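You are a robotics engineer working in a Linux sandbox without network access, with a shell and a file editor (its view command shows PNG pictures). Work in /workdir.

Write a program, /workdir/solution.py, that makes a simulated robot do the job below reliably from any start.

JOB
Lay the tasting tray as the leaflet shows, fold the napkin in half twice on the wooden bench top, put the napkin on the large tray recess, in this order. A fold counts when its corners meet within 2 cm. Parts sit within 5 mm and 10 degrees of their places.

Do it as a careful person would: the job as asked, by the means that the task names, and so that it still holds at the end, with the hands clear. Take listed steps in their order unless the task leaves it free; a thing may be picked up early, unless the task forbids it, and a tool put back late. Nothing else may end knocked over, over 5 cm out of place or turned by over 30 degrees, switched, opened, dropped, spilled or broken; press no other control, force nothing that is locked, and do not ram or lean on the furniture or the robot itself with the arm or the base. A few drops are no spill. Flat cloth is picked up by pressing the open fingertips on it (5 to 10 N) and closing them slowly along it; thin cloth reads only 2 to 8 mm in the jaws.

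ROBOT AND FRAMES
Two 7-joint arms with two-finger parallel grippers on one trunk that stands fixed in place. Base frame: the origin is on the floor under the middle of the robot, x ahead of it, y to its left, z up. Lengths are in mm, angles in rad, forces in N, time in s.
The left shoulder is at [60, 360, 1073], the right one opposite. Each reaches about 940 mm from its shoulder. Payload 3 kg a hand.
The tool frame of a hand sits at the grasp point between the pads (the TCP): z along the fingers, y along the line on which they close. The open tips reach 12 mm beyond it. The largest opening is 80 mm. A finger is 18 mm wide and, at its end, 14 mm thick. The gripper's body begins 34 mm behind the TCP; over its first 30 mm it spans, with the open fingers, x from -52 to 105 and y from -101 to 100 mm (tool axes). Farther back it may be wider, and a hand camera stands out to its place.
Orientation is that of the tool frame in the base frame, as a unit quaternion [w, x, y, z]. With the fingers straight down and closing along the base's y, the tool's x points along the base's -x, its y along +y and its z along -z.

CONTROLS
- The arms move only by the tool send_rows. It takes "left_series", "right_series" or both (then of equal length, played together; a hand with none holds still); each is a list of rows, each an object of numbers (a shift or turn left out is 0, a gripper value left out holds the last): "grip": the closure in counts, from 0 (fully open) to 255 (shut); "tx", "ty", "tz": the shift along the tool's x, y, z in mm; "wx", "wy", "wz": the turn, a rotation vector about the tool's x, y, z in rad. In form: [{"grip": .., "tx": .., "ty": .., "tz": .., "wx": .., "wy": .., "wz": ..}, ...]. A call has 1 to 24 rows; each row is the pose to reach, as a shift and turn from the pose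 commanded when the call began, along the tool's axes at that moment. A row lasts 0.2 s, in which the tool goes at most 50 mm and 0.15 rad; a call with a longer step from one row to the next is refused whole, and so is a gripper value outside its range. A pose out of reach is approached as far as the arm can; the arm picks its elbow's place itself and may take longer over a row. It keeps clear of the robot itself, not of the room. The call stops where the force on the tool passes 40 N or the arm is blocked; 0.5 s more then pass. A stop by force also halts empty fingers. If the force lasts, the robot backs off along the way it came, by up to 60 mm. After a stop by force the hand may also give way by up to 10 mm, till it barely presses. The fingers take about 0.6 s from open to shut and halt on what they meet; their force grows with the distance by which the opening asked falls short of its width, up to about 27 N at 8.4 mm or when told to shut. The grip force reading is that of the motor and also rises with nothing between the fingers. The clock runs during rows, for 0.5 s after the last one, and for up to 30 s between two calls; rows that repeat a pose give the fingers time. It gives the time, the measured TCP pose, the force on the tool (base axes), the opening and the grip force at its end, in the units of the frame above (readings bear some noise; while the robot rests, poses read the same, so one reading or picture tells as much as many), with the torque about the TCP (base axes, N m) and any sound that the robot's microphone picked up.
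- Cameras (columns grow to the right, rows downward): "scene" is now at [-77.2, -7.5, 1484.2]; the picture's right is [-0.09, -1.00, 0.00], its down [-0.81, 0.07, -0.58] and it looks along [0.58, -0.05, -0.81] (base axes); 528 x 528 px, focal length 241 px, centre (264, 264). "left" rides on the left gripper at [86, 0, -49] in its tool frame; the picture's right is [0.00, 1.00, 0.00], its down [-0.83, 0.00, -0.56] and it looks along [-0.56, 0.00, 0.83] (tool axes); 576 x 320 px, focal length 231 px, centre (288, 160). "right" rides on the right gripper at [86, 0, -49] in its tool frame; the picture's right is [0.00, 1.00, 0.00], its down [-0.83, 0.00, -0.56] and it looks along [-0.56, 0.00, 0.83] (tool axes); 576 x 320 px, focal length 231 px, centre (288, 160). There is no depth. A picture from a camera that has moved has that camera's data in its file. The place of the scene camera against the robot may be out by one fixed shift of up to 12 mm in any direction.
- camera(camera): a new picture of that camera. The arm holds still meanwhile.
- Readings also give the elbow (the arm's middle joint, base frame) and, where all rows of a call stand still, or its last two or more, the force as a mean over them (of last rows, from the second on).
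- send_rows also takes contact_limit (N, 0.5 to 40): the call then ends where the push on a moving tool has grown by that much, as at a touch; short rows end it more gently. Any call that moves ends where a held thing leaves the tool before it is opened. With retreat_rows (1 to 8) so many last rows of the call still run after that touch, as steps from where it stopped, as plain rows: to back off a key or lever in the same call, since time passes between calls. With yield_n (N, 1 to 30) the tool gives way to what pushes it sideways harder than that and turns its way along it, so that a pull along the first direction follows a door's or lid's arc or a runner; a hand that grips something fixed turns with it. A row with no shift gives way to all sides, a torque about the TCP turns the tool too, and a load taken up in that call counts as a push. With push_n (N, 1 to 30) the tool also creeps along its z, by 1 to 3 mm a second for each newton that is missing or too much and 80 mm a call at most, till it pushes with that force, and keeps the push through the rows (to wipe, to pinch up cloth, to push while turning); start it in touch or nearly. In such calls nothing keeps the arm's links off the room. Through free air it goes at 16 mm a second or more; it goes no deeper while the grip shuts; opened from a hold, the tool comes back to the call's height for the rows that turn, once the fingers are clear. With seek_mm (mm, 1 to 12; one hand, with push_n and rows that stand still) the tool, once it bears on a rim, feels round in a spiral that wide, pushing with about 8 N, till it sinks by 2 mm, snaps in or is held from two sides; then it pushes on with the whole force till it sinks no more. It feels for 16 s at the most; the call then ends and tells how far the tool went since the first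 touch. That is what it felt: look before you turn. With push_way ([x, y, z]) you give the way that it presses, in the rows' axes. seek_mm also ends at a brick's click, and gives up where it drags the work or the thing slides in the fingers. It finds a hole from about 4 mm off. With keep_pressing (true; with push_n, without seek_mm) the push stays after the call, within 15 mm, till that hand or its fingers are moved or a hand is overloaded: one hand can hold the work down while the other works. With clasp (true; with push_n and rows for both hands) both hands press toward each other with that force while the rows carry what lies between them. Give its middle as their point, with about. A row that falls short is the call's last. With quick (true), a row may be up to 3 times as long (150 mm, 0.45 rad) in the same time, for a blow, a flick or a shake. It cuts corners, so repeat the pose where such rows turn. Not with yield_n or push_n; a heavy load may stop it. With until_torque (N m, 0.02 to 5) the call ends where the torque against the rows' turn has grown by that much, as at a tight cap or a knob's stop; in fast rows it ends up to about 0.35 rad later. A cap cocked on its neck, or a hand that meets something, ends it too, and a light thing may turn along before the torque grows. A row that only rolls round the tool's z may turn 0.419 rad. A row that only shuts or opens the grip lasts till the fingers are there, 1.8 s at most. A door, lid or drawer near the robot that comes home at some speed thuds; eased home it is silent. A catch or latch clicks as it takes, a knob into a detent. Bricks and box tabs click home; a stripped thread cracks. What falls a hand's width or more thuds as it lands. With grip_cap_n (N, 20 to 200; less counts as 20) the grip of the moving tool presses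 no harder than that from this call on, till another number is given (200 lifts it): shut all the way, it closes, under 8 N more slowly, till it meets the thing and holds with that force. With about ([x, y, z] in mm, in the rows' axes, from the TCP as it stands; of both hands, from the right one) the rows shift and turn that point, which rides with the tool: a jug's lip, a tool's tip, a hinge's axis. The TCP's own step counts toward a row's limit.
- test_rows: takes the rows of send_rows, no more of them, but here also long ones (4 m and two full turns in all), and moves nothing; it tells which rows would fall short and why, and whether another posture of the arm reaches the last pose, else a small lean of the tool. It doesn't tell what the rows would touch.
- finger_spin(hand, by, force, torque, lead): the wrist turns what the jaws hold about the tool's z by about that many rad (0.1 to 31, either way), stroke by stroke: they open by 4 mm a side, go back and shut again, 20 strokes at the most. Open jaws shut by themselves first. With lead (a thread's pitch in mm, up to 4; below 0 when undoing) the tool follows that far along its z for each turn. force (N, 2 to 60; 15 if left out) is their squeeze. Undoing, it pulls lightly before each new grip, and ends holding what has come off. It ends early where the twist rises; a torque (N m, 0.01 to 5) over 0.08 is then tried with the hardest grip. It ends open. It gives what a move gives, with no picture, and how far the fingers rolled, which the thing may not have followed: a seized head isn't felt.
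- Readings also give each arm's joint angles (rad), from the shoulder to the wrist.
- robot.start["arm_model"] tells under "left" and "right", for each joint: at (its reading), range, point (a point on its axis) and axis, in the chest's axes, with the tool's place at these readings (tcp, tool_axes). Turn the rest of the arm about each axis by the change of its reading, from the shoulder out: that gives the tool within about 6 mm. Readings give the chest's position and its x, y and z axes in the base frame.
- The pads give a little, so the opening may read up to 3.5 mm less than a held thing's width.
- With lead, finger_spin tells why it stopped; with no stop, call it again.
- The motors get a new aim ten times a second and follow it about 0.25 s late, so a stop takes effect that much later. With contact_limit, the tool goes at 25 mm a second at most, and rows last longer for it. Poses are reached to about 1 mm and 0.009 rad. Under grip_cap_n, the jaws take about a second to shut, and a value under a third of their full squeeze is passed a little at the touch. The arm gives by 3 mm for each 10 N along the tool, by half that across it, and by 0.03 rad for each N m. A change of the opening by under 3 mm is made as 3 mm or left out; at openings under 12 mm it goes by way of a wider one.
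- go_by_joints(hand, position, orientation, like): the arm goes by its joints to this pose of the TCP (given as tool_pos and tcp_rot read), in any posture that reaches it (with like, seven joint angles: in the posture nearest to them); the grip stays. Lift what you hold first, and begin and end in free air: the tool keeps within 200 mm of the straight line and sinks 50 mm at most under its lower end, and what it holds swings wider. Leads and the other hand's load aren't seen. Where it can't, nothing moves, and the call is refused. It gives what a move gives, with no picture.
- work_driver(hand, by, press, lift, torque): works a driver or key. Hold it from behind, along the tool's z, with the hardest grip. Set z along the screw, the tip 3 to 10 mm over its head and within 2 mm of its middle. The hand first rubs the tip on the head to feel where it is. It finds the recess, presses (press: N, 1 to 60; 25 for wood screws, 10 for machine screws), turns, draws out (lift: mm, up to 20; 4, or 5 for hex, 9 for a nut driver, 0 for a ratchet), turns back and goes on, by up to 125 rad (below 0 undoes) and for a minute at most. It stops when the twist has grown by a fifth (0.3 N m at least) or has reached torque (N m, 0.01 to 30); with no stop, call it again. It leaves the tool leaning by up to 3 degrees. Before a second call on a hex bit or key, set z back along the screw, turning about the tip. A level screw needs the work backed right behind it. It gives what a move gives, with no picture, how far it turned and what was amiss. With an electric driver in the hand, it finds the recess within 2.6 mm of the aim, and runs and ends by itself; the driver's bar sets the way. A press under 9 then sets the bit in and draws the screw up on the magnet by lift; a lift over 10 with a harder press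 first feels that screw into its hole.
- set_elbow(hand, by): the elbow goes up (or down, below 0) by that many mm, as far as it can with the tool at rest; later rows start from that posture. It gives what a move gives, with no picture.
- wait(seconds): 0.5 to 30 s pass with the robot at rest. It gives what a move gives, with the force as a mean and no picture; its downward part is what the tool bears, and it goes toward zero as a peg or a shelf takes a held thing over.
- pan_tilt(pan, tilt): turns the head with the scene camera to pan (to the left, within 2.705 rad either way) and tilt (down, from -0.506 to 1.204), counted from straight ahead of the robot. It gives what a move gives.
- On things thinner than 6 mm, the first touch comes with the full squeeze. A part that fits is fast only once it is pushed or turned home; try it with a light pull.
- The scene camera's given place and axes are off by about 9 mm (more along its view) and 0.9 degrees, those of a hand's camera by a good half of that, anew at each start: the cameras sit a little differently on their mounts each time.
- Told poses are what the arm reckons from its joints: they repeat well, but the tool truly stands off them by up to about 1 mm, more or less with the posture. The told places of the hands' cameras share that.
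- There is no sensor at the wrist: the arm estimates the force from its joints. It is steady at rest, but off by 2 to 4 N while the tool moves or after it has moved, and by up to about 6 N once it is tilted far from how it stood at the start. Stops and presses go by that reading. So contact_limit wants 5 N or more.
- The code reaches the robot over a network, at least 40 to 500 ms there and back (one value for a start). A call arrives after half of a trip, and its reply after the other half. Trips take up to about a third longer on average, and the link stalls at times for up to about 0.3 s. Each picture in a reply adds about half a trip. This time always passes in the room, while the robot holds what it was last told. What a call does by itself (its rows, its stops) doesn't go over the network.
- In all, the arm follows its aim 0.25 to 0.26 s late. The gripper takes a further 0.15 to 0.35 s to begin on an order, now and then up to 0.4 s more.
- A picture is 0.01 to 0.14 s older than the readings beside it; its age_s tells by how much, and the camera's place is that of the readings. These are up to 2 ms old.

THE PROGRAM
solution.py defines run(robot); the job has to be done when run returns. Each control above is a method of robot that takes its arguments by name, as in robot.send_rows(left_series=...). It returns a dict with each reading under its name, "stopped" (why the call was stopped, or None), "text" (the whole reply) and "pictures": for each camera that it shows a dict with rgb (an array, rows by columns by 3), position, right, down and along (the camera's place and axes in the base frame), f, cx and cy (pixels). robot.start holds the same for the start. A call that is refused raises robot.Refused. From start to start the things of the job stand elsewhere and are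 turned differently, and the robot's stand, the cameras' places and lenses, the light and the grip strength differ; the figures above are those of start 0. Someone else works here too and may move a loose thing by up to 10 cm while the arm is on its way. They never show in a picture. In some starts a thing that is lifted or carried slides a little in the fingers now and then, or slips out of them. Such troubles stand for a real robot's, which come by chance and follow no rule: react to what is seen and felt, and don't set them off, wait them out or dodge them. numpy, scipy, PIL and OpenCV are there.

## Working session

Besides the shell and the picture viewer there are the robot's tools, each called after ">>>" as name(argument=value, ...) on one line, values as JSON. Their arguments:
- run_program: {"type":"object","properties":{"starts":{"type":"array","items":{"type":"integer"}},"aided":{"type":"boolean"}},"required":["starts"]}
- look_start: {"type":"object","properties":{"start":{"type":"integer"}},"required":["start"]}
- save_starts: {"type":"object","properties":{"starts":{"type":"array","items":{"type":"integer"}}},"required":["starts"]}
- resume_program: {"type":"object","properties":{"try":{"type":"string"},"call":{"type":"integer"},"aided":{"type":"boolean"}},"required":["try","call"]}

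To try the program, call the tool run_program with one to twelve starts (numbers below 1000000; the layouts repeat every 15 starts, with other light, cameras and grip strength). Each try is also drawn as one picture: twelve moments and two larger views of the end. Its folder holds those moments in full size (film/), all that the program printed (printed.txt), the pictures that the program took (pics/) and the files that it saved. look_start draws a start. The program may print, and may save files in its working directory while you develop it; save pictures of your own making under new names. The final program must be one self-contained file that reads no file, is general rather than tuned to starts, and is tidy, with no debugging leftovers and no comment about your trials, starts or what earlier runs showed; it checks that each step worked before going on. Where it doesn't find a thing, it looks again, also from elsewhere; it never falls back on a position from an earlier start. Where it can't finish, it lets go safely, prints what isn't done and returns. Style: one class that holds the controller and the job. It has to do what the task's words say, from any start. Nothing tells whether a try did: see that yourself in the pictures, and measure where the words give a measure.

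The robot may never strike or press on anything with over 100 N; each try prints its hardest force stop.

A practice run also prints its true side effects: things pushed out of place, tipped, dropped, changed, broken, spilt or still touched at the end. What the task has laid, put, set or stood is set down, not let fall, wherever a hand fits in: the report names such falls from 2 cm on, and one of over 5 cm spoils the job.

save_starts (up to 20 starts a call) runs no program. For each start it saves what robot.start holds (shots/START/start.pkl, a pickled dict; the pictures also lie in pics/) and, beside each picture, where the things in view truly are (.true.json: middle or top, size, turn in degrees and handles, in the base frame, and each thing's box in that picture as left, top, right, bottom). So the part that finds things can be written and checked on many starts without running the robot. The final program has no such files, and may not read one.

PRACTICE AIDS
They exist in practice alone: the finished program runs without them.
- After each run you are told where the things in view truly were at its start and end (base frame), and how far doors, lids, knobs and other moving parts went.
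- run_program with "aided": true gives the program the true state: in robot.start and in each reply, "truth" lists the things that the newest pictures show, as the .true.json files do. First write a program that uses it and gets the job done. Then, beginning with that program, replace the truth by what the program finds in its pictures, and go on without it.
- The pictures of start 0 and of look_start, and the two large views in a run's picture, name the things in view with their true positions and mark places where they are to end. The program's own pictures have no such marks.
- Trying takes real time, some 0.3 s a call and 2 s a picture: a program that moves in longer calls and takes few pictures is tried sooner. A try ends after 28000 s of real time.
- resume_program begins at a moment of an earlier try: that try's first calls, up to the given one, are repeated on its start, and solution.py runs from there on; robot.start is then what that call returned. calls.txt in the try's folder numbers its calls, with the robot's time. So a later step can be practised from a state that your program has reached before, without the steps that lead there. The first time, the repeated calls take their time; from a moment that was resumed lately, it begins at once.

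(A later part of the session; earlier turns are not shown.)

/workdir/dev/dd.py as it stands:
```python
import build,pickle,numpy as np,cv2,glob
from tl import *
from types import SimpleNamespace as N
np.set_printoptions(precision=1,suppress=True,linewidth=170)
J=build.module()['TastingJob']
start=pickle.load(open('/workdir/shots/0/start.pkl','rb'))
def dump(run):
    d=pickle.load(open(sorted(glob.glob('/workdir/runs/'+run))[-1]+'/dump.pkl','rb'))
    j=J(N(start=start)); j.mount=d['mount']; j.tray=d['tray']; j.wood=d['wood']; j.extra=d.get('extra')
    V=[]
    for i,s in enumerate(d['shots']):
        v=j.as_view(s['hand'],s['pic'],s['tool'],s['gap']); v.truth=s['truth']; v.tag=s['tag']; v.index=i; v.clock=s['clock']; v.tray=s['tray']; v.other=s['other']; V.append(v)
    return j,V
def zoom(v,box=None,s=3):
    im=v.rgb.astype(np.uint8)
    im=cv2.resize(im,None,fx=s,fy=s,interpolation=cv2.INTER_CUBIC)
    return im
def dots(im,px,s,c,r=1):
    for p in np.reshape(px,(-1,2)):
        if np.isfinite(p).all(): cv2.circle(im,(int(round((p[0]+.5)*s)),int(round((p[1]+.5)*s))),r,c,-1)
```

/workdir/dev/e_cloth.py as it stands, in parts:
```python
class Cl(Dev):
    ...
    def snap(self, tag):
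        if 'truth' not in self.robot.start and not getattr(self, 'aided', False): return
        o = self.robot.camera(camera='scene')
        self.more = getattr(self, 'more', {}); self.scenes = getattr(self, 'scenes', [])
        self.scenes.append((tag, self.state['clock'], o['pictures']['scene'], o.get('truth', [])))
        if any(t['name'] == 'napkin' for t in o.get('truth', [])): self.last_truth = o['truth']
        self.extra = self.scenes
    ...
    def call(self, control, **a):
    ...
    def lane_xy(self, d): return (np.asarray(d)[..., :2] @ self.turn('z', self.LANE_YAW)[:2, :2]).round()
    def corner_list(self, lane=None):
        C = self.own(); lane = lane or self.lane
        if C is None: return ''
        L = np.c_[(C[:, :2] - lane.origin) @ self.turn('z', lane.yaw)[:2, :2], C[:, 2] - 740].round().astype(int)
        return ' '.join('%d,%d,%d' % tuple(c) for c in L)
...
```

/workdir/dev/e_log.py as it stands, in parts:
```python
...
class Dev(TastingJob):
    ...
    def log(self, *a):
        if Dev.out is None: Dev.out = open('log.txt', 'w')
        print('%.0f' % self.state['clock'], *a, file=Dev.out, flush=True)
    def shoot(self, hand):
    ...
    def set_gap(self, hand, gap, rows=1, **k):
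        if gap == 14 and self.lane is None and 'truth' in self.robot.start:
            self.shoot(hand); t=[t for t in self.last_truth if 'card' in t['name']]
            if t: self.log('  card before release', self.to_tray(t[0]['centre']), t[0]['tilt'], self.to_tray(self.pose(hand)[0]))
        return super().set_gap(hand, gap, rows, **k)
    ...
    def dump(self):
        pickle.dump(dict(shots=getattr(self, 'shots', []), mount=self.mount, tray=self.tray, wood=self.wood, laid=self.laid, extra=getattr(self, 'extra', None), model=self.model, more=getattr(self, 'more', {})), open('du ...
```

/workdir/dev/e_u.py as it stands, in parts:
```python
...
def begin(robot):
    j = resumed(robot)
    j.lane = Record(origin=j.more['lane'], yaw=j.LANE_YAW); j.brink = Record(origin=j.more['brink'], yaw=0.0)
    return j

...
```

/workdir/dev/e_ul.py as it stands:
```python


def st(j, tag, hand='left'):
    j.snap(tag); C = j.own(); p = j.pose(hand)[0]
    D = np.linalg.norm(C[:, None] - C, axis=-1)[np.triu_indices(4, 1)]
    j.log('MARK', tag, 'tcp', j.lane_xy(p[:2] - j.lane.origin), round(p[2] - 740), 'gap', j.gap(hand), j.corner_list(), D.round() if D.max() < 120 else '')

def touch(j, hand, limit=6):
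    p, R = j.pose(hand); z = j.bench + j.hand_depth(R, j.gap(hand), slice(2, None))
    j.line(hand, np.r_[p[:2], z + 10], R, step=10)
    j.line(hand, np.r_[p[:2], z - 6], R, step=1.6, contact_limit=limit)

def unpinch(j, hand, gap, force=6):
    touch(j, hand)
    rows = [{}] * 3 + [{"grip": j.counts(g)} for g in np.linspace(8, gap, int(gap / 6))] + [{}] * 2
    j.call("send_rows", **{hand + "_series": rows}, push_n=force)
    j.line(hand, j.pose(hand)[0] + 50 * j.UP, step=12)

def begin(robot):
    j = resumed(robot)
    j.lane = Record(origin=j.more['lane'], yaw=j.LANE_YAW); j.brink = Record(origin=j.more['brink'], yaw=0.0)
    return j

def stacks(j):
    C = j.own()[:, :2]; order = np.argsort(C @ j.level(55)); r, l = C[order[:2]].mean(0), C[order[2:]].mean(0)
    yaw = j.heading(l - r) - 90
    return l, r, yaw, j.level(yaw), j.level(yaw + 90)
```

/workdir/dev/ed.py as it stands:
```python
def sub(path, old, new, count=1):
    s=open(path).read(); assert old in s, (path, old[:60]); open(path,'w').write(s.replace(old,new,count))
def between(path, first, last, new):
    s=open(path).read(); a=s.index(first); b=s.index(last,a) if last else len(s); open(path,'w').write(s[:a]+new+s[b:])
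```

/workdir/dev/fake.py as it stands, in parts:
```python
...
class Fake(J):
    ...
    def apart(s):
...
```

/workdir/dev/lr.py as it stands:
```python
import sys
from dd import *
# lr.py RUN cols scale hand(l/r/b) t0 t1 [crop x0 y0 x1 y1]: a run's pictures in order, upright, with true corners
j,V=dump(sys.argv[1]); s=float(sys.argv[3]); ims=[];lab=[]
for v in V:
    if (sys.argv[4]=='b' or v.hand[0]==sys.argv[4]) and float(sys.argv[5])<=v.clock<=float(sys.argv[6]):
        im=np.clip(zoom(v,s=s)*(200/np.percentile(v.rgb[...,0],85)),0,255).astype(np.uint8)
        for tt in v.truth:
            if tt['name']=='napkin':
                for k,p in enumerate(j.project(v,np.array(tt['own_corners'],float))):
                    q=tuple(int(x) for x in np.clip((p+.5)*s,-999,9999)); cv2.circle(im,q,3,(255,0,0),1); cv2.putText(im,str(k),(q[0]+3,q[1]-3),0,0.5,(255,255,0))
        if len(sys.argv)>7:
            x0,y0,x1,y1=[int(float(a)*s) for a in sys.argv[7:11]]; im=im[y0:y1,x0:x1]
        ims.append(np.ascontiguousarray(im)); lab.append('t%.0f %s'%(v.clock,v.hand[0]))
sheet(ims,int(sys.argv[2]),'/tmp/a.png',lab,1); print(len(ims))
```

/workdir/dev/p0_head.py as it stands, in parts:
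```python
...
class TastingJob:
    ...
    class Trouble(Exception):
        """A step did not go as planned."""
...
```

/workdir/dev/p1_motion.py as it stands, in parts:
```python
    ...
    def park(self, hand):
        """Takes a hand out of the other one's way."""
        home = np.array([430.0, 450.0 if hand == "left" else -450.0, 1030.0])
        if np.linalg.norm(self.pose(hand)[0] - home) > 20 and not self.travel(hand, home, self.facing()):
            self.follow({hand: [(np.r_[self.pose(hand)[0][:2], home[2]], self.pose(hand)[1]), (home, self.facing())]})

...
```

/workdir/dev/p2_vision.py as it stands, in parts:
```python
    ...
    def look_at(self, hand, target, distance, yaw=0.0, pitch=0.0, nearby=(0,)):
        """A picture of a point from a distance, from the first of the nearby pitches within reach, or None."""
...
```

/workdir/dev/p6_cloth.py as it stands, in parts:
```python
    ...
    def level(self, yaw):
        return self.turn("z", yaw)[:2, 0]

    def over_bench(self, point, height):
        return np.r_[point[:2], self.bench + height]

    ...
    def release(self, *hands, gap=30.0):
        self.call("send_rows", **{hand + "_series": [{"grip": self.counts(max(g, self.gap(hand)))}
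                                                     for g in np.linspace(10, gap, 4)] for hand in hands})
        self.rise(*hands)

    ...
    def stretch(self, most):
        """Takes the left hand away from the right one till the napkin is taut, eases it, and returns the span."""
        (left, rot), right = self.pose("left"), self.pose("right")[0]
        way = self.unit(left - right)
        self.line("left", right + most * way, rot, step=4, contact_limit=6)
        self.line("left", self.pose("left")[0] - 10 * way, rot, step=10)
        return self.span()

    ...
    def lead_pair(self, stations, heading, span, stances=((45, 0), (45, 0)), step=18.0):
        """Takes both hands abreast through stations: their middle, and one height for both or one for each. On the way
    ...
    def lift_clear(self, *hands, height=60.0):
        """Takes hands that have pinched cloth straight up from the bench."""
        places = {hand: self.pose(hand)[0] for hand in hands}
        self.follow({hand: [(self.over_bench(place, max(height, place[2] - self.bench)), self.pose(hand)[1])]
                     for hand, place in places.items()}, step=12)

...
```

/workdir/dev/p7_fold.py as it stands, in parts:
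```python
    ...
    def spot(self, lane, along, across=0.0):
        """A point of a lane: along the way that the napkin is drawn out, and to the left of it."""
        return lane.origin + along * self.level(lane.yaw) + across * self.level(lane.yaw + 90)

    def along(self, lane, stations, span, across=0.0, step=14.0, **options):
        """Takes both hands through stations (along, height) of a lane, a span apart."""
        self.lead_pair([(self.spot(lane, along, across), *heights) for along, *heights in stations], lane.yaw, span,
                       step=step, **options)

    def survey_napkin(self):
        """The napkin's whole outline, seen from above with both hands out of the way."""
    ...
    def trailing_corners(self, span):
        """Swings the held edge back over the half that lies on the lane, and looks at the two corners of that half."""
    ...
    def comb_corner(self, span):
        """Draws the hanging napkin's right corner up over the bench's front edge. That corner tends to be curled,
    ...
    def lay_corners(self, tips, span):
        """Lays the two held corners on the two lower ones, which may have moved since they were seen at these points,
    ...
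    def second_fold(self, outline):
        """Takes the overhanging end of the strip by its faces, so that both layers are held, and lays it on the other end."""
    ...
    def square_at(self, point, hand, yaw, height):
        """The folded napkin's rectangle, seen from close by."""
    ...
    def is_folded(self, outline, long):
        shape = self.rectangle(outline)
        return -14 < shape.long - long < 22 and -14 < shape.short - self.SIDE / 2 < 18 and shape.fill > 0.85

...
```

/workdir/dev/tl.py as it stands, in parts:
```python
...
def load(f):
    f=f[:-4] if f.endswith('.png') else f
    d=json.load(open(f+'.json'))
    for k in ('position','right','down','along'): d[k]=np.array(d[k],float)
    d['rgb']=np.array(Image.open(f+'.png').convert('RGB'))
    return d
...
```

```bash
cd /workdir/dev; cat hl.py; cat > t_twist.py <<'EOF'
import sys,glob,pickle,numpy as np
np.set_printoptions(precision=0,suppress=True,linewidth=170)
own=lambda T:next((np.array(t['own_corners'],float) for t in T if t['name']=='napkin'),None)
for d in sorted(glob.glob('/workdir/runs/039*')+glob.glob('/workdir/runs/042*')):
    try: D=pickle.load(open(d+'/dump.pkl','rb'))
    except Exception: continue
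    S=D['shots']; last=None
    for i,s in enumerate(S):
        if s['tag'].startswith('catch_tip') and s['hand']=='right' and s['gap']<10: last=s
        if s['tag'].startswith('trailing') and last is not None and s['hand']=='right':
            C0=own(last['truth']); C=own(s['truth'])
            H=[e for e in D['extra'] if e[0]=='hang' and e[1]<s['clock']][-1]; CH=own(H[3])
            if C0 is None or C is None or CH is None: last=None; continue
            a=np.argmin(np.linalg.norm(C-s['tool'][0],axis=1)); b=np.argmin(np.linalg.norm(C-s['other'][0],axis=1))
            if (a-b)%2==0: last=None; continue
            dd=(b+2)%4; c=(a+2)%4
            p,R=last['tool']
            print(d[-11:],int(s['clock']),'A',(C0[a]-p)@R,'B',(C0[b]-p)@R,'D',(C0[dd]-p)@R,'gap',last['gap'],'| side lens R %.0f L %.0f top %.0f'%tuple(np.linalg.norm(CH[i]-CH[j]) for i,j in((a,dd),(b,c),(a,b))), 'dB %.0f'%np.linalg.norm(C[b]-s['other'][0]))
            last=None
EOF
python3 t_twist.py
```

```text
import sys,glob,pickle,re,numpy as np
for pre in sys.argv[1:]:
  for d in sorted(glob.glob('/workdir/runs/'+pre+'*'),key=lambda s:int(s.split('start')[-1].split('_')[0])):
    D=pickle.load(open(d+'/dump.pkl','rb'))
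    if not D.get('extra') or 'lane' not in D['more']: continue
    o=D['more']['lane']; a=np.radians(-35); R=np.array([[np.cos(a),-np.sin(a)],[np.sin(a),np.cos(a)]])
    T=[(float(l.split()[0]),l.split()) for l in open(d+'/log.txt') if 'MARK trailing' in l]
    print('==',d.split('/')[-1],o)
    for tag,clock,pic,truth in D['extra']:
        n=[t for t in truth if t['name']=='napkin']; nx=[w for t,w in T if 0<t-clock<16]
        if tag!='hang' or not n or not nx: continue
        C=np.array(n[0]['own_corners'],float); L=np.c_[(C[:,:2]-o)@R,C[:,2]-740]
        lo=L[np.argsort(L[:,2])[:2]]; lo=lo[np.argsort(-lo[:,1])]
        F=np.array([[int(x) for x in s.split(',')] for s in nx[0][-4:]]); F=F[np.argsort(F[:,2])[:2]]; F=F[np.argsort(-F[:,1])]
        print('%.0f'%clock,(lo+[60,0,0]).round().astype(int).tolist(),nx[0][-5],F[:,:2].tolist())
/039_start0 402 A [ 18.   1. -12.] B [-18.  -9. 117.] D [-101.  -43.   58.] gap 1.7 | side lens R 277 L 282 top 276 dB 17
/039_start0 777 A [ 1.  0. 16.] B [ -77.  -72. -130.] D [-94.  20. -61.] gap 2.0 | side lens R 196 L 290 top 297 dB 9
/039_start0 945 A [16. -0. 11.] B [-36.  22.  33.] D [-66.  38. 122.] gap 1.7 | side lens R 272 L 293 top 280 dB 9
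/039_start0 1196 A [-13.  -2. -21.] B [-143.   16.    8.] D [-21.   3.  37.] gap 2.4 | side lens R 105 L 55 top 245 dB 35
/039_start1 273 A [21.  0. 14.] B [ -93.  -43. -135.] D [-119.   50.  -56.] gap 1.9 | side lens R 259 L 236 top 253 dB 20
/039_start1 679 A [ 26.  -4. -15.] B [-66. -19. -21.] D [-129.  -20.   50.] gap 1.9 | side lens R 264 L 286 top 285 dB 18
/039_start1 1118 A [ 17.  -4. -23.] B [-30.  62.  36.] D [-93.  40. -30.] gap 1.9 | side lens R 277 L 286 top 266 dB 13
039_start11 315 A [30.  7.  2.] B [-89. -17.  69.] D [-69.   4.  45.] gap 1.8 | side lens R 239 L 282 top 275 dB 21
039_start12 286 A [14. 10. 19.] B [-24. -51. 112.] D [-100.   -2.   67.] gap 1.7 | side lens R 265 L 280 top 292 dB 19
/039_start4 338 A [24.  0. -0.] B [-66. -77.  -4.] D [-118.  -17.  -51.] gap 1.9 | side lens R 264 L 300 top 276 dB 13
/039_start4 591 A [  7.  -5. -27.] B [-52.  68.  55.] D [-106.   20.  158.] gap 1.5 | side lens R 296 L 288 top 239 dB 15
/039_start5 290 A [ 19.  -9. -13.] B [ -71. -106.  -43.] D [-125.   -3.  -31.] gap 1.8 | side lens R 287 L 299 top 282 dB 13
/039_start7 419 A [15.  1. -0.] B [  5. -32.  40.] D [-109.  -26.   55.] gap 1.8 | side lens R 275 L 290 top 294 dB 19
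/039_start7 963 A [ 19.   1. -13.] B [-28. -60.  56.] D [-54. -39.  68.] gap 2.2 | side lens R 273 L 302 top 288 dB 11
/039_start8 486 A [ 13.   6. -17.] B [-56. -14. -51.] D [-113.  -67.   44.] gap 1.7 | side lens R 300 L 214 top 208 dB 31
/039_start8 1214 A [  8. -12. -33.] B [34. -2. 93.] D [-64.  28.  39.] gap 1.7 | side lens R 178 L 302 top 284 dB 13
/042_start1 265 A [17. 12. 10.] B [-94. -11. -35.] D [-114.   91.  -43.] gap 1.6 | side lens R 290 L 262 top 272 dB 17
/042_start1 964 A [ 16. -13. -15.] B [-41.  -6.  78.] D [-131.  -92.   20.] gap 1.9 | side lens R 287 L 292 top 264 dB 2
042_start11 313 A [ 22.   3. -19.] B [-93.  54.  73.] D [-77.  -3.  12.] gap 1.8 | side lens R 274 L 282 top 275 dB 18
042_start11 635 A [ 28.   6. -15.] B [-28.  -1.  45.] D [-103.   45.  122.] gap 1.8 | side lens R 283 L 275 top 267 dB 25
042_start11 797 A [25. -0.  3.] B [-101.  102.   86.] D [-29.  21.  79.] gap 1.8 | side lens R 307 L 264 top 284 dB 30
042_start12 276 A [13.  8. -8.] B [-25.  28.  94.] D [-98. -28.  42.] gap 1.9 | side lens R 261 L 283 top 278 dB 16
042_start12 722 A [24.  2.  5.] B [-59. -65.  44.] D [-73.   7.   3.] gap 1.9 | side lens R 255 L 278 top 290 dB 20
042_start13 299 A [20.  1. 14.] B [-30.  54.  68.] D [-103.  -42.   12.] gap 1.9 | side lens R 289 L 277 top 284 dB 18
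042_start13 530 A [ 18. -15. -27.] B [-66. -26. -41.] D [-115.   36.   19.] gap 1.7 | side lens R 305 L 306 top 250 dB 11
042_start13 925 A [ 16.  -1. -10.] B [-58. -57.   7.] D [-92.  20.   4.] gap 2.2 | side lens R 264 L 284 top 268 dB 20
042_start13 1223 A [ 27.  -7. -14.] B [-54.  78.  68.] D [-67.  89.  10.] gap 1.9 | side lens R 240 L 287 top 266 dB 21
/042_start2 354 A [22. -1.  1.] B [-61. -71.   3.] D [-145.   11.  -36.] gap 2.2 | side lens R 245 L 302 top 266 dB 12
/042_start2 581 A [ 23.  -2. -13.] B [-58.  43. -33.] D [-104.   61.   11.] gap 2.3 | side lens R 251 L 302 top 279 dB 8
/042_start2 819 A [20.  1. -9.] B [-100.   27.   59.] D [-71.   5.  -2.] gap 2.0 | side lens R 255 L 302 top 278 dB 13
/042_start2 1059 A [-3.  0. -8.] B [-91. -88. -37.] D [-51. -69. -22.] gap 2.3 | side lens R 219 L 261 top 280 dB 24
/042_start3 354 A [32.  7. -7.] B [ -7.  15. 115.] D [-70. -32.  53.] gap 1.8 | side lens R 251 L 278 top 278 dB 18
/042_start3 685 A [15.  0. 12.] B [-58.  54.  55.] D [-117.   85.  -12.] gap 1.8 | side lens R 261 L 279 top 300 dB 26
/042_start3 1141 A [14. 14. -0.] B [-48.  56.   5.] D [-125.   52.   16.] gap 9.4 | side lens R 256 L 272 top 276 dB 21
/042_start4 332 A [24. -2. 12.] B [-83. -40.   4.] D [-115.   11.  -66.] gap 1.9 | side lens R 258 L 296 top 291 dB 12
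/042_start4 626 A [19.  0. 14.] B [-42.   6.  40.] D [-120.   39.   47.] gap 2.2 | side lens R 202 L 302 top 265 dB 25
/042_start4 799 A [ 12.  -3. -31.] B [-121.   -1.    6.] D [-81. -60. 126.] gap 1.9 | side lens R 287 L 271 top 232 dB 36
/042_start4 1016 A [ 27.  -5. -13.] B [-53.  -1.   1.] D [-112.  -23.   82.] gap 1.9 | side lens R 267 L 303 top 272 dB 14
/042_start4 1241 A [29.  5.  9.] B [-90.  83.  62.] D [-113.    6.   12.] gap 1.9 | side lens R 207 L 277 top 289 dB 16
/042_start5 306 A [25. -0. 13.] B [-84. -56. -46.] D [-62.  34. -64.] gap 1.8 | side lens R 240 L 290 top 285 dB 14
/042_start5 776 A [19.  0. -1.] B [-101.   81.  -39.] D [-115.   43.   -4.] gap 1.8 | side lens R 272 L 277 top 285 dB 18
/042_start6 625 A [21. -0. 14.] B [-127.   54.  -37.] D [-139.   14.  -13.] gap 2.2 | side lens R 239 L 306 top 284 dB 10
/042_start6 1301 A [14. -0.  2.] B [-124.   85.   23.] D [-126.  138.   27.] gap 2.0 | side lens R 290 L 257 top 270 dB 13
/042_start7 1088 A [17. 12. 16.] B [-96.  24.  58.] D [-107.  -69.   -4.] gap 2.2 | side lens R 219 L 286 top 271 dB 17
/042_start8 591 A [ 13.  -9. -13.] B [-62.  42.  -7.] D [-107.  102.   44.] gap 1.7 | side lens R 279 L 278 top 267 dB 13
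/042_start8 813 A [15.  1.  1.] B [-62.  68.  32.] D [-128.   61.    5.] gap 2.0 | side lens R 269 L 304 top 258 dB 3
```

```bash
cd /workdir/dev; cat > t_twist.py <<'EOF'
import sys,glob,pickle,numpy as np
np.set_printoptions(precision=0,suppress=True,linewidth=170)
nap=lambda T:next((t for t in T if t['name']=='napkin'),None)
own=lambda T:None if nap(T) is None else np.array(nap(T)['own_corners'],float)
rows=[]
for d in sorted(glob.glob('/workdir/runs/039*')+glob.glob('/workdir/runs/042*')):
    try: D=pickle.load(open(d+'/dump.pkl','rb'))
    except Exception: continue
    S=D['shots']; last=rim=see=None
    for i,s in enumerate(S):
        if 'take_two' in s['tag'] and s['tag'].startswith(('pinch/take_two','pinch/pinch_rim')): rim=s; last=None
        if s['tag'].startswith('catch_tip') and s['hand']=='right' and s['gap']<10: last=s
        if s['tag'].startswith('see_corner'): see=s
        if s['tag'].startswith('trailing') and last is not None and rim is not None and s['hand']=='right':
            C0=own(last['truth']); C=own(s['truth']); CR=own(rim['truth']); CS=own(see['truth'])
            H=[e for e in D['extra'] if e[0]=='hang' and e[1]<s['clock']]; CH=own(H[-1][3]); C1=own(H[-2][3])
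            l=last; last=None
            if any(x is None for x in (C0,C,CH,CR,C1,CS)): continue
            a=np.argmin(np.linalg.norm(C-s['tool'][0],axis=1)); b=np.argmin(np.linalg.norm(C-s['other'][0],axis=1))
            if (a-b)%2==0: continue
            dd=(b+2)%4; c=(a+2)%4
            p,R=rim['tool']; inw=-R[:2,0]; flip=np.sign(inw@(np.array(nap(rim['truth'])['centre'])[:2]-p[:2])); inw=inw*flip
            k=CR[c,:2]-p[:2]; left=inw[0]*k[1]-inw[1]*k[0]
            pc,Rc=l['tool']; up=((C0[b]-C0[dd])@Rc)[2]
            rows.append((left,'%s %4d C left %4.0f (%3.0f) flip %2d yawL %4.0f| Bx-Dx %4.0f | Dz %3.0f Bup %4.0f| side R %.0f L %.0f'%(d[-11:],s['clock'],left,np.linalg.norm(k),flip,np.degrees(np.arctan2(inw[1],inw[0])),C1[b,0]-C1[dd,0],CS[dd,2]-740,-up,np.linalg.norm(CH[a]-CH[dd]),np.linalg.norm(CH[b]-CH[c]))))
for r in sorted(rows): print(r[1])
EOF
python3 t_twist.py
```

```text
/039_start1  679 C left -106 (107) flip  1 yawL  108| Bx-Dx  -21 | Dz   1 Bup   71| side R 264 L 286
/042_start5  776 C left  -79 ( 80) flip  1 yawL -124| Bx-Dx  -38 | Dz   1 Bup   35| side R 272 L 277
/042_start8  591 C left  -69 ( 74) flip  1 yawL  -68| Bx-Dx   -5 | Dz   1 Bup   51| side R 279 L 278
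042_start11  797 C left  -66 ( 71) flip  1 yawL  -66| Bx-Dx  -38 | Dz   1 Bup   -6| side R 307 L 264
042_start12  722 C left  -65 ( 68) flip  1 yawL  -72| Bx-Dx    7 | Dz   2 Bup  -40| side R 255 L 278
/042_start4  332 C left  -62 ( 68) flip  1 yawL   20| Bx-Dx  -22 | Dz   1 Bup  -70| side R 258 L 296
/039_start4  338 C left  -62 ( 67) flip  1 yawL   20| Bx-Dx  -20 | Dz   1 Bup  -47| side R 264 L 300
/039_start0 1196 C left  -59 ( 64) flip  1 yawL  -87| Bx-Dx  -37 | Dz  20 Bup   29| side R 105 L 55
042_start13  299 C left  -58 ( 65) flip  1 yawL  176| Bx-Dx   -5 | Dz   3 Bup  -56| side R 289 L 277
/042_start4 1016 C left  -58 ( 64) flip  1 yawL  -53| Bx-Dx   56 | Dz   2 Bup   82| side R 267 L 303
/042_start2  819 C left  -58 ( 65) flip  1 yawL  -59| Bx-Dx  -75 | Dz   1 Bup  -62| side R 255 L 302
/039_start4  591 C left  -57 ( 62) flip  1 yawL -122| Bx-Dx  -74 | Dz   2 Bup  103| side R 296 L 288
/039_start8  486 C left  -54 ( 54) flip  1 yawL   19| Bx-Dx  -47 | Dz   1 Bup   95| side R 300 L 214
/042_start3  354 C left  -52 ( 62) flip  1 yawL  178| Bx-Dx  -17 | Dz   1 Bup  -63| side R 251 L 278
042_start12  276 C left  -50 ( 61) flip  1 yawL -173| Bx-Dx  -18 | Dz   1 Bup  -53| side R 261 L 283
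039_start12  286 C left  -50 ( 65) flip  1 yawL -166| Bx-Dx   -8 | Dz   1 Bup  -45| side R 265 L 280
/039_start0  402 C left  -49 ( 67) flip  1 yawL  178| Bx-Dx  -23 | Dz   1 Bup  -59| side R 277 L 282
/042_start2  354 C left  -49 ( 76) flip  1 yawL   25| Bx-Dx  -40 | Dz   1 Bup  -39| side R 245 L 302
/039_start0  945 C left  -47 ( 50) flip  1 yawL -112| Bx-Dx  -40 | Dz   1 Bup   90| side R 272 L 293
/042_start5  306 C left  -44 ( 50) flip -1 yawL   34| Bx-Dx  -26 | Dz   1 Bup  -17| side R 240 L 290
/039_start1  273 C left  -42 ( 44) flip  1 yawL   42| Bx-Dx  -18 | Dz   4 Bup   78| side R 259 L 236
/039_start5  290 C left  -40 ( 43) flip -1 yawL   35| Bx-Dx  -42 | Dz  18 Bup   11| side R 287 L 299
/042_start1  265 C left  -40 ( 42) flip  1 yawL   44| Bx-Dx  -16 | Dz   3 Bup   -8| side R 290 L 262
/039_start7  963 C left  -36 ( 47) flip -1 yawL   91| Bx-Dx   20 | Dz   3 Bup   11| side R 273 L 302
042_start13  530 C left  -30 ( 38) flip  1 yawL -108| Bx-Dx   13 | Dz   2 Bup   60| side R 305 L 306
/039_start8 1214 C left  -29 ( 78) flip  1 yawL  -86| Bx-Dx   75 | Dz  10 Bup  -53| side R 178 L 302
039_start11  315 C left  -14 ( 25) flip  1 yawL -172| Bx-Dx  -23 | Dz   1 Bup  -24| side R 239 L 282
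/039_start0  777 C left   -9 ( 10) flip  1 yawL   95| Bx-Dx  -46 | Dz   1 Bup   70| side R 196 L 290
042_start11  313 C left   -3 ( 22) flip  1 yawL -169| Bx-Dx  -14 | Dz   1 Bup  -60| side R 274 L 282
/042_start2 1059 C left    2 ( 10) flip -1 yawL   90| Bx-Dx  -13 | Dz   1 Bup   15| side R 219 L 261
/042_start7 1088 C left    2 ( 10) flip  1 yawL   66| Bx-Dx   -3 | Dz   3 Bup  -62| side R 219 L 286
/039_start1 1118 C left    4 ( 45) flip  1 yawL  -83| Bx-Dx   18 | Dz   7 Bup  -66| side R 277 L 286
/042_start4  626 C left   24 ( 35) flip  1 yawL   10| Bx-Dx    6 | Dz   6 Bup    7| side R 202 L 302
/042_start4  799 C left   25 ( 58) flip  1 yawL   84| Bx-Dx  -72 | Dz   1 Bup  120| side R 287 L 271
042_start13  925 C left   27 ( 82) flip  1 yawL  153| Bx-Dx   59 | Dz   1 Bup   -3| side R 264 L 284
/042_start4 1241 C left   37 ( 39) flip -1 yawL   82| Bx-Dx   27 | Dz  11 Bup  -50| side R 207 L 277
/042_start8  813 C left   39 ( 42) flip  1 yawL   24| Bx-Dx   26 | Dz   2 Bup  -27| side R 269 L 304
/042_start1  964 C left   41 ( 41) flip  1 yawL  104| Bx-Dx  -12 | Dz   1 Bup  -58| side R 287 L 292
/042_start6 1301 C left   53 ( 69) flip  1 yawL   26| Bx-Dx  -11 | Dz   5 Bup    4| side R 290 L 257
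/042_start2  581 C left   56 ( 63) flip  1 yawL   30| Bx-Dx    3 | Dz   1 Bup   44| side R 251 L 302
/042_start3 1141 C left   57 ( 57) flip  1 yawL   43| Bx-Dx   49 | Dz  17 Bup   11| side R 256 L 272
042_start13 1223 C left   60 ( 62) flip  1 yawL   71| Bx-Dx   34 | Dz   3 Bup  -59| side R 240 L 287
/042_start3  685 C left   61 ( 64) flip  1 yawL   30| Bx-Dx   53 | Dz   3 Bup  -67| side R 261 L 279
/042_start6  625 C left   64 ( 67) flip  1 yawL   33| Bx-Dx   15 | Dz   4 Bup   25| side R 239 L 306
042_start11  635 C left   78 ( 80) flip  1 yawL  -41| Bx-Dx   67 | Dz   4 Bup   77| side R 283 L 275
/039_start7  419 C left   89 ( 90) flip  1 yawL  -84| Bx-Dx   -9 | Dz   1 Bup   15| side R 275 L 290
```

```bash
cd /workdir/dev; cat e_ul.py - > e_u.py <<'EOF'
def hang(j, lane, at=-60):
    j.lift_clear(*j.HANDS)
    j.along(lane, [(20, 240), (at, 330)], 222, step=18)
    span = j.stretch(j.SIDE); j.along(lane, [(at, 330)], span)
    return span
def mark(j, tag, lane):
    j.snap(tag); j.log('MARK', tag, j.corner_list(lane))

def run(robot):
    j = begin(robot)
    try:
        j.shoot('left'); j.shoot('right')
        lane = Record(origin=np.array([550.0, 215.0]), yaw=-8.0)
        span = hang(j, lane, -65); mark(j, 'hang', lane); j.shoot('right')
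        j.along(lane, [(-65, 330)], span, stances=((90, 40), (90, 0))); j.shoot('left'); j.shoot('right'); mark(j, 'look', lane)
        j.along(lane, [(-65, 330)], span, stances=((45, 0), (120, 0))); j.shoot('right'); mark(j, 'r120', lane)
        j.along(lane, [(-65, 170), (90, 170), (205, 130), (290, 45)], span, stances=((60, 15), (90, 25)))
        mark(j, 'down', lane); j.release('left'); j.set_gap('left', 80)
        for y in (0, -60):
            j.look_at('left', j.over_bench(j.spot(lane, 170, y), 0), 330, -60, -15, (0, 10, 20, 30))
        j.release('right'); j.park('right')
        j.look_at('left', j.over_bench(j.spot(lane, 170, 0), 0), 330, 0, -15, (0, 10, 20, 30)); mark(j, 'free', lane)
    except Exception:
        j.log(traceback.format_exc())
    j.dump()
EOF
python3 mr.py x e_u.py 042_start2@149
```

```text
042_start2 (149, 324.9, 'camera')
```

>>> resume_program(try="042_start2", call=149, aided=true)

```text
start 2: the program ran to its end; ended at 396 s after 34 calls; force stops 0; side effects: none; picture: runs/050_start2/film.png
truly, at the start (base frame, mm): tasting tray middle [805.0, -197.0, 747.0], turned -92.0 degrees; flavour card middle [628.0, 268.0, 773.0], turned -88.0 degrees; iced petit four middle [627.0, 34.0, 763.0], turned 53.0 degrees; iced petit four middle [581.0, -43.0, 762.0], turned 166.0 degrees; iced petit four middle [648.0, -64.0, 763.0], turned -3.0 degrees; iced petit four middle [713.0, 152.0, 757.0], turned 164.0 degrees; cake fork middle [584.0, -343.0, 746.0], turned -7.0 degrees; cake fork middle [638.0, -362.0, 746.0], turned 2.0 degrees; napkin middle [815.0, 249.0, 760.0], its own corners [[804.0, 341.0, 742.0], [786.0, 246.0, 741.0], [837.0, 108.0, 741.0], [889.0, 300.0, 741.0]], 25% lying open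; wooden bench top top [874.0, 370.0, 740.0], turned -90.0 degrees; large tray recess top [809.0, -95.0, 749.0], turned -92.0 degrees; clothes peg middle [642.0, 395.0, 748.0], turned -10.0 degrees; sample plate middle [626.0, -105.0, 743.0], turned -92.0 degrees
truly, at the end (base frame, mm): tasting tray middle [805.0, -197.0, 747.0], turned -92.0 degrees; flavour card middle [881.0, -300.0, 782.0], turned -92.0 degrees; iced petit four middle [627.0, 34.0, 763.0], turned 53.0 degrees; iced petit four middle [581.0, -43.0, 762.0], turned 166.0 degrees; iced petit four middle [648.0, -64.0, 763.0], turned -3.0 degrees; iced petit four middle [745.0, -305.0, 766.0], turned 88.0 degrees; cake fork middle [584.0, -343.0, 746.0], turned -7.0 degrees; cake fork middle [638.0, -362.0, 746.0], turned 2.0 degrees; napkin middle [744.0, 181.0, 743.0], its own corners [[908.0, 47.0, 755.0], [624.0, 64.0, 777.0], [590.0, 344.0, 748.0], [895.0, 301.0, 760.0]], 82% lying open; wooden bench top top [874.0, 370.0, 740.0], turned -90.0 degrees; large tray recess top [809.0, -95.0, 749.0], turned -92.0 degrees; clothes peg middle [642.0, 395.0, 748.0], turned -10.0 degrees; sample plate middle [626.0, -105.0, 743.0], turned -92.0 degrees
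```

```bash
cd /workdir/dev; grep -vE "corner \[|touch|hung" ../runs/050_start2/log.txt | cut -c1-170; python3 lr.py 050_start2 3 0.9 b 300 630
```

```text
340 stretch 221 -> 245 of 304 [-1.7  0.4]
342 MARK hang -77,-134,329 -57,-112,77 -81,118,31 -73,131,334
346 MARK look -64,-140,328 -73,-139,63 -86,131,46 -65,135,326
351 MARK r120 -56,-137,329 -93,-122,67 -88,134,32 -73,130,334
363 MARK down 294,-137,47 94,-140,38 19,132,9 283,133,45
394 MARK free 378,-117,15 94,-139,37 22,133,8 330,133,20
9
```

View /tmp/a.png

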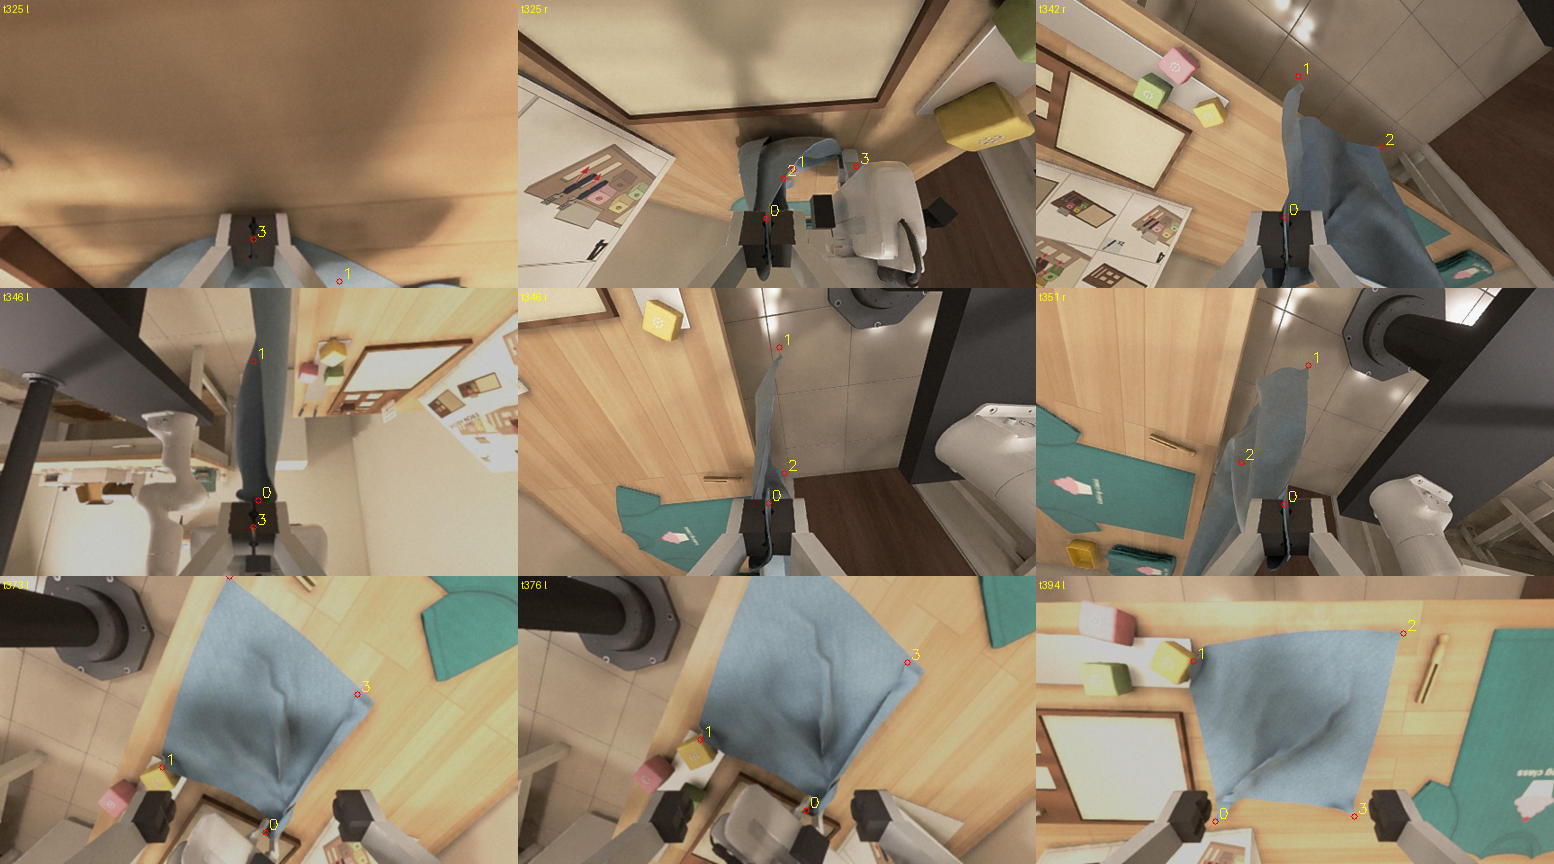

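```bash
cd /workdir/dev
cat > /tmp/ed1.py <<'EOF'
import sys; sys.path.insert(0,'/workdir/dev')
from ed import *
between('p6_cloth.py', '    def lead_pair(', '    def lift_clear(', open('old7_p6.txt').read().split('    def lead_pair(')[1].split('    def lift_clear(')[0].join(['    def lead_pair(','']))
between('p7_fold.py', '    def along(', '    def survey_napkin(', '''    def along(self, lane, stations, span, across=0.0, step=14.0, **options):
        """Takes both hands through stations (along, height) of a lane, a span apart."""
        self.lead_pair([(self.spot(lane, along, across), height) for along, height in stations], lane.yaw, span,
                       step=step, **options)

''')
between('p7_fold.py', '    def comb_corner(', '    def hover_corners(', '''    HANGING = ((70, 0), (90, 0))

    def draw_out(self):
        """Lets the napkin hang from both hands and lays its lower half on the lane. It hangs without a pleat if the
        fingers close across the held edge. Returns the lower corners and the span at which that edge is just taut."""
        self.lift_clear(*self.HANDS)
        self.along(self.lane, [(20, 240), (-60, 330)], 222, step=18, stances=self.HANGING)
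        span = self.stretch(self.SIDE)
        self.along(self.lane, [(-60, 330)], span, stances=self.HANGING)
        self.call("wait", seconds=1.0)
        if span < 215:
            raise self.Trouble("the napkin is not held by two corners")
        far = 175.0
        self.along(self.lane, [(-45, 300), (65, 240), (far, 160)], span, stances=self.HANGING)
        corners = self.trailing_corners(span)
        short = (self.lane.origin - corners[1].tip) @ self.level(self.LANE_YAW)
        if short > 12:
            self.along(self.lane, [(105, 128), (145, 140), (min(far + short, 212), 160)], span)
            corners = self.trailing_corners(span)
        return corners, span

''')
EOF
python3 /tmp/ed1.py; cat e_ul.py - > e_u.py <<'EOF'
class T(Cl):
    def hover_corners(self, tips, span, back, height):
        super().hover_corners(tips, span, back, height); self.shoot('left')
        self.log('MARK hover', self.lane_xy(np.array(tips) - self.lane.origin).astype(int).tolist(), self.corner_list())
    def rise(self, *hands):
        if len(hands) == 2: self.shoot('left'); self.shoot('right'); self.log('MARK low', self.corner_list())
        super().rise(*hands)
    def snap(self, tag):
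        super().snap(tag)
        if tag == 'hang': self.log('MARK hang', self.corner_list())

def run(robot):
    j = begin(robot); j.__class__ = T
    try:
        corners, span = j.draw_out(); j.snap('landed')
        j.lay_corners([c.tip for c in corners], span)
        o = j.survey_napkin(); j.is_folded(o, 304)
        j.second_fold(o); j.set_gap('left', 80)
        o = j.square_at(j.spot(j.brink, 200, 45), 'left', 0, 4); j.is_folded(o, 152)
    except Exception:
        j.log(traceback.format_exc())
    j.dump()
EOF
python3 mr.py x e_u.py 042_start2@149
```

```text
042_start2 (149, 324.9, 'camera')
```

>>> resume_program(try="042_start2", call=149, aided=true)

```text
start 2: the program ran to its end; ended at 472 s after 73 calls; force stops 0; side effects: none; picture: runs/051_start2/film.png
truly, at the start (base frame, mm): tasting tray middle [805.0, -197.0, 747.0], turned -92.0 degrees; flavour card middle [628.0, 268.0, 773.0], turned -88.0 degrees; iced petit four middle [627.0, 34.0, 763.0], turned 53.0 degrees; iced petit four middle [581.0, -43.0, 762.0], turned 166.0 degrees; iced petit four middle [648.0, -64.0, 763.0], turned -3.0 degrees; iced petit four middle [713.0, 152.0, 757.0], turned 164.0 degrees; cake fork middle [584.0, -343.0, 746.0], turned -7.0 degrees; cake fork middle [638.0, -362.0, 746.0], turned 2.0 degrees; napkin middle [815.0, 249.0, 760.0], its own corners [[804.0, 341.0, 742.0], [786.0, 246.0, 741.0], [837.0, 108.0, 741.0], [889.0, 300.0, 741.0]], 25% lying open; wooden bench top top [874.0, 370.0, 740.0], turned -90.0 degrees; large tray recess top [809.0, -95.0, 749.0], turned -92.0 degrees; clothes peg middle [642.0, 395.0, 748.0], turned -10.0 degrees; sample plate middle [626.0, -105.0, 743.0], turned -92.0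 degrees
truly, at the end (base frame, mm): tasting tray middle [805.0, -197.0, 747.0], turned -92.0 degrees; flavour card middle [881.0, -300.0, 782.0], turned -92.0 degrees; iced petit four middle [627.0, 34.0, 763.0], turned 53.0 degrees; iced petit four middle [581.0, -43.0, 762.0], turned 166.0 degrees; iced petit four middle [648.0, -64.0, 763.0], turned -3.0 degrees; iced petit four middle [745.0, -305.0, 766.0], turned 88.0 degrees; cake fork middle [584.0, -343.0, 746.0], turned -7.0 degrees; cake fork middle [638.0, -362.0, 746.0], turned 2.0 degrees; napkin middle [702.0, 193.0, 747.0], its own corners [[580.0, 235.0, 741.0], [577.0, 220.0, 741.0], [835.0, 265.0, 744.0], [827.0, 271.0, 746.0]], 34% lying open; wooden bench top top [874.0, 370.0, 740.0], turned -90.0 degrees; large tray recess top [809.0, -95.0, 749.0], turned -92.0 degrees; clothes peg middle [642.0, 395.0, 748.0], turned -10.0 degrees; sample plate middle [626.0, -105.0, 743.0], turned -92.0 degrees
  return _methods._mean(a, axis=axis, dtype=dtype,
  ret = ret.dtype.type(ret / rcount)
```

```bash
cd /workdir/dev; grep -vE "corner \[|touch|hung" ../runs/051_start2/log.txt | cut -c1-170; python3 lr.py 051_start2 4 0.66 b 300 630
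```

```text
340 stretch 223 -> 254 of 304 [-2.4  0.1]
343 MARK hang -61,-144,330 -66,-112,82 -71,110,35 -64,137,334
354 MARK trailing [[14, 119], [102, -125]] TT 54,-138,97 102,-126,1 12,121,10 57,135,103
358 elbow r [ 0.9  1.1 -0.4] [ 0.8  1.1 -0.3]
362 MARK hover [[14, 119], [102, -125]] 130,-114,50 102,-126,1 12,121,10 46,127,59
366 MARK hover [[15, 119], [103, -128]] 117,-122,35 102,-126,1 12,121,10 35,121,43
370 MARK hover [[16, 120], [104, -127]] 105,-126,25 102,-127,1 12,121,10 23,117,33
379 MARK low 92,-120,13 102,-127,1 7,119,1 18,115,17
390 MARK low 85,-124,0 102,-127,1 8,119,1 13,118,2
394 MARK laid [[14, 119], [102, -125]] span 254 85,-126,1 102,-127,1 8,119,2 8,119,6
407 MARK folded 304 False 257x163 fill 0.79 [ 4 17]
407 STEP second_fold
431 MARK strip [548.3 196.4] 0.5 len 255 sides 29 72 2,44,1 0,29,1 260,69,4 251,75,5
451 MARK strip [548.3 191.6] 1.1 len 281 sides nan 71 29,43,1 28,29,1 287,68,4 278,74,6
471 MARK strip [548.3 192.7] 0.5 len 282 sides nan 73 32,42,1 29,27,1 287,70,4 279,76,6
471 Traceback (most recent call last):
  File "solution.py", line 2230, in run
    j.second_fold(o); j.set_gap('left', 80)
    ~~~~~~~~~~~~~^^^
  File "solution.py", line 2158, in second_fold
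    self.log('STEP second_fold'); super().second_fold(*a); self.snap('f2'); self.log('MARK f2 done', self.corner_list(self.strip))
                                  ~~~~~~~~~~~~~~~~~~~^^^^
  File "solution.py", line 1899, in second_fold
    strip = self.slide_to_brink(outline)
  File "solution.py", line 1895, in slide_to_brink
    raise self.Trouble("the napkin could not be slid to the bench's edge")
<run_path>.TastingJob.Trouble: the napkin could not be slid to the bench's edge

17
```

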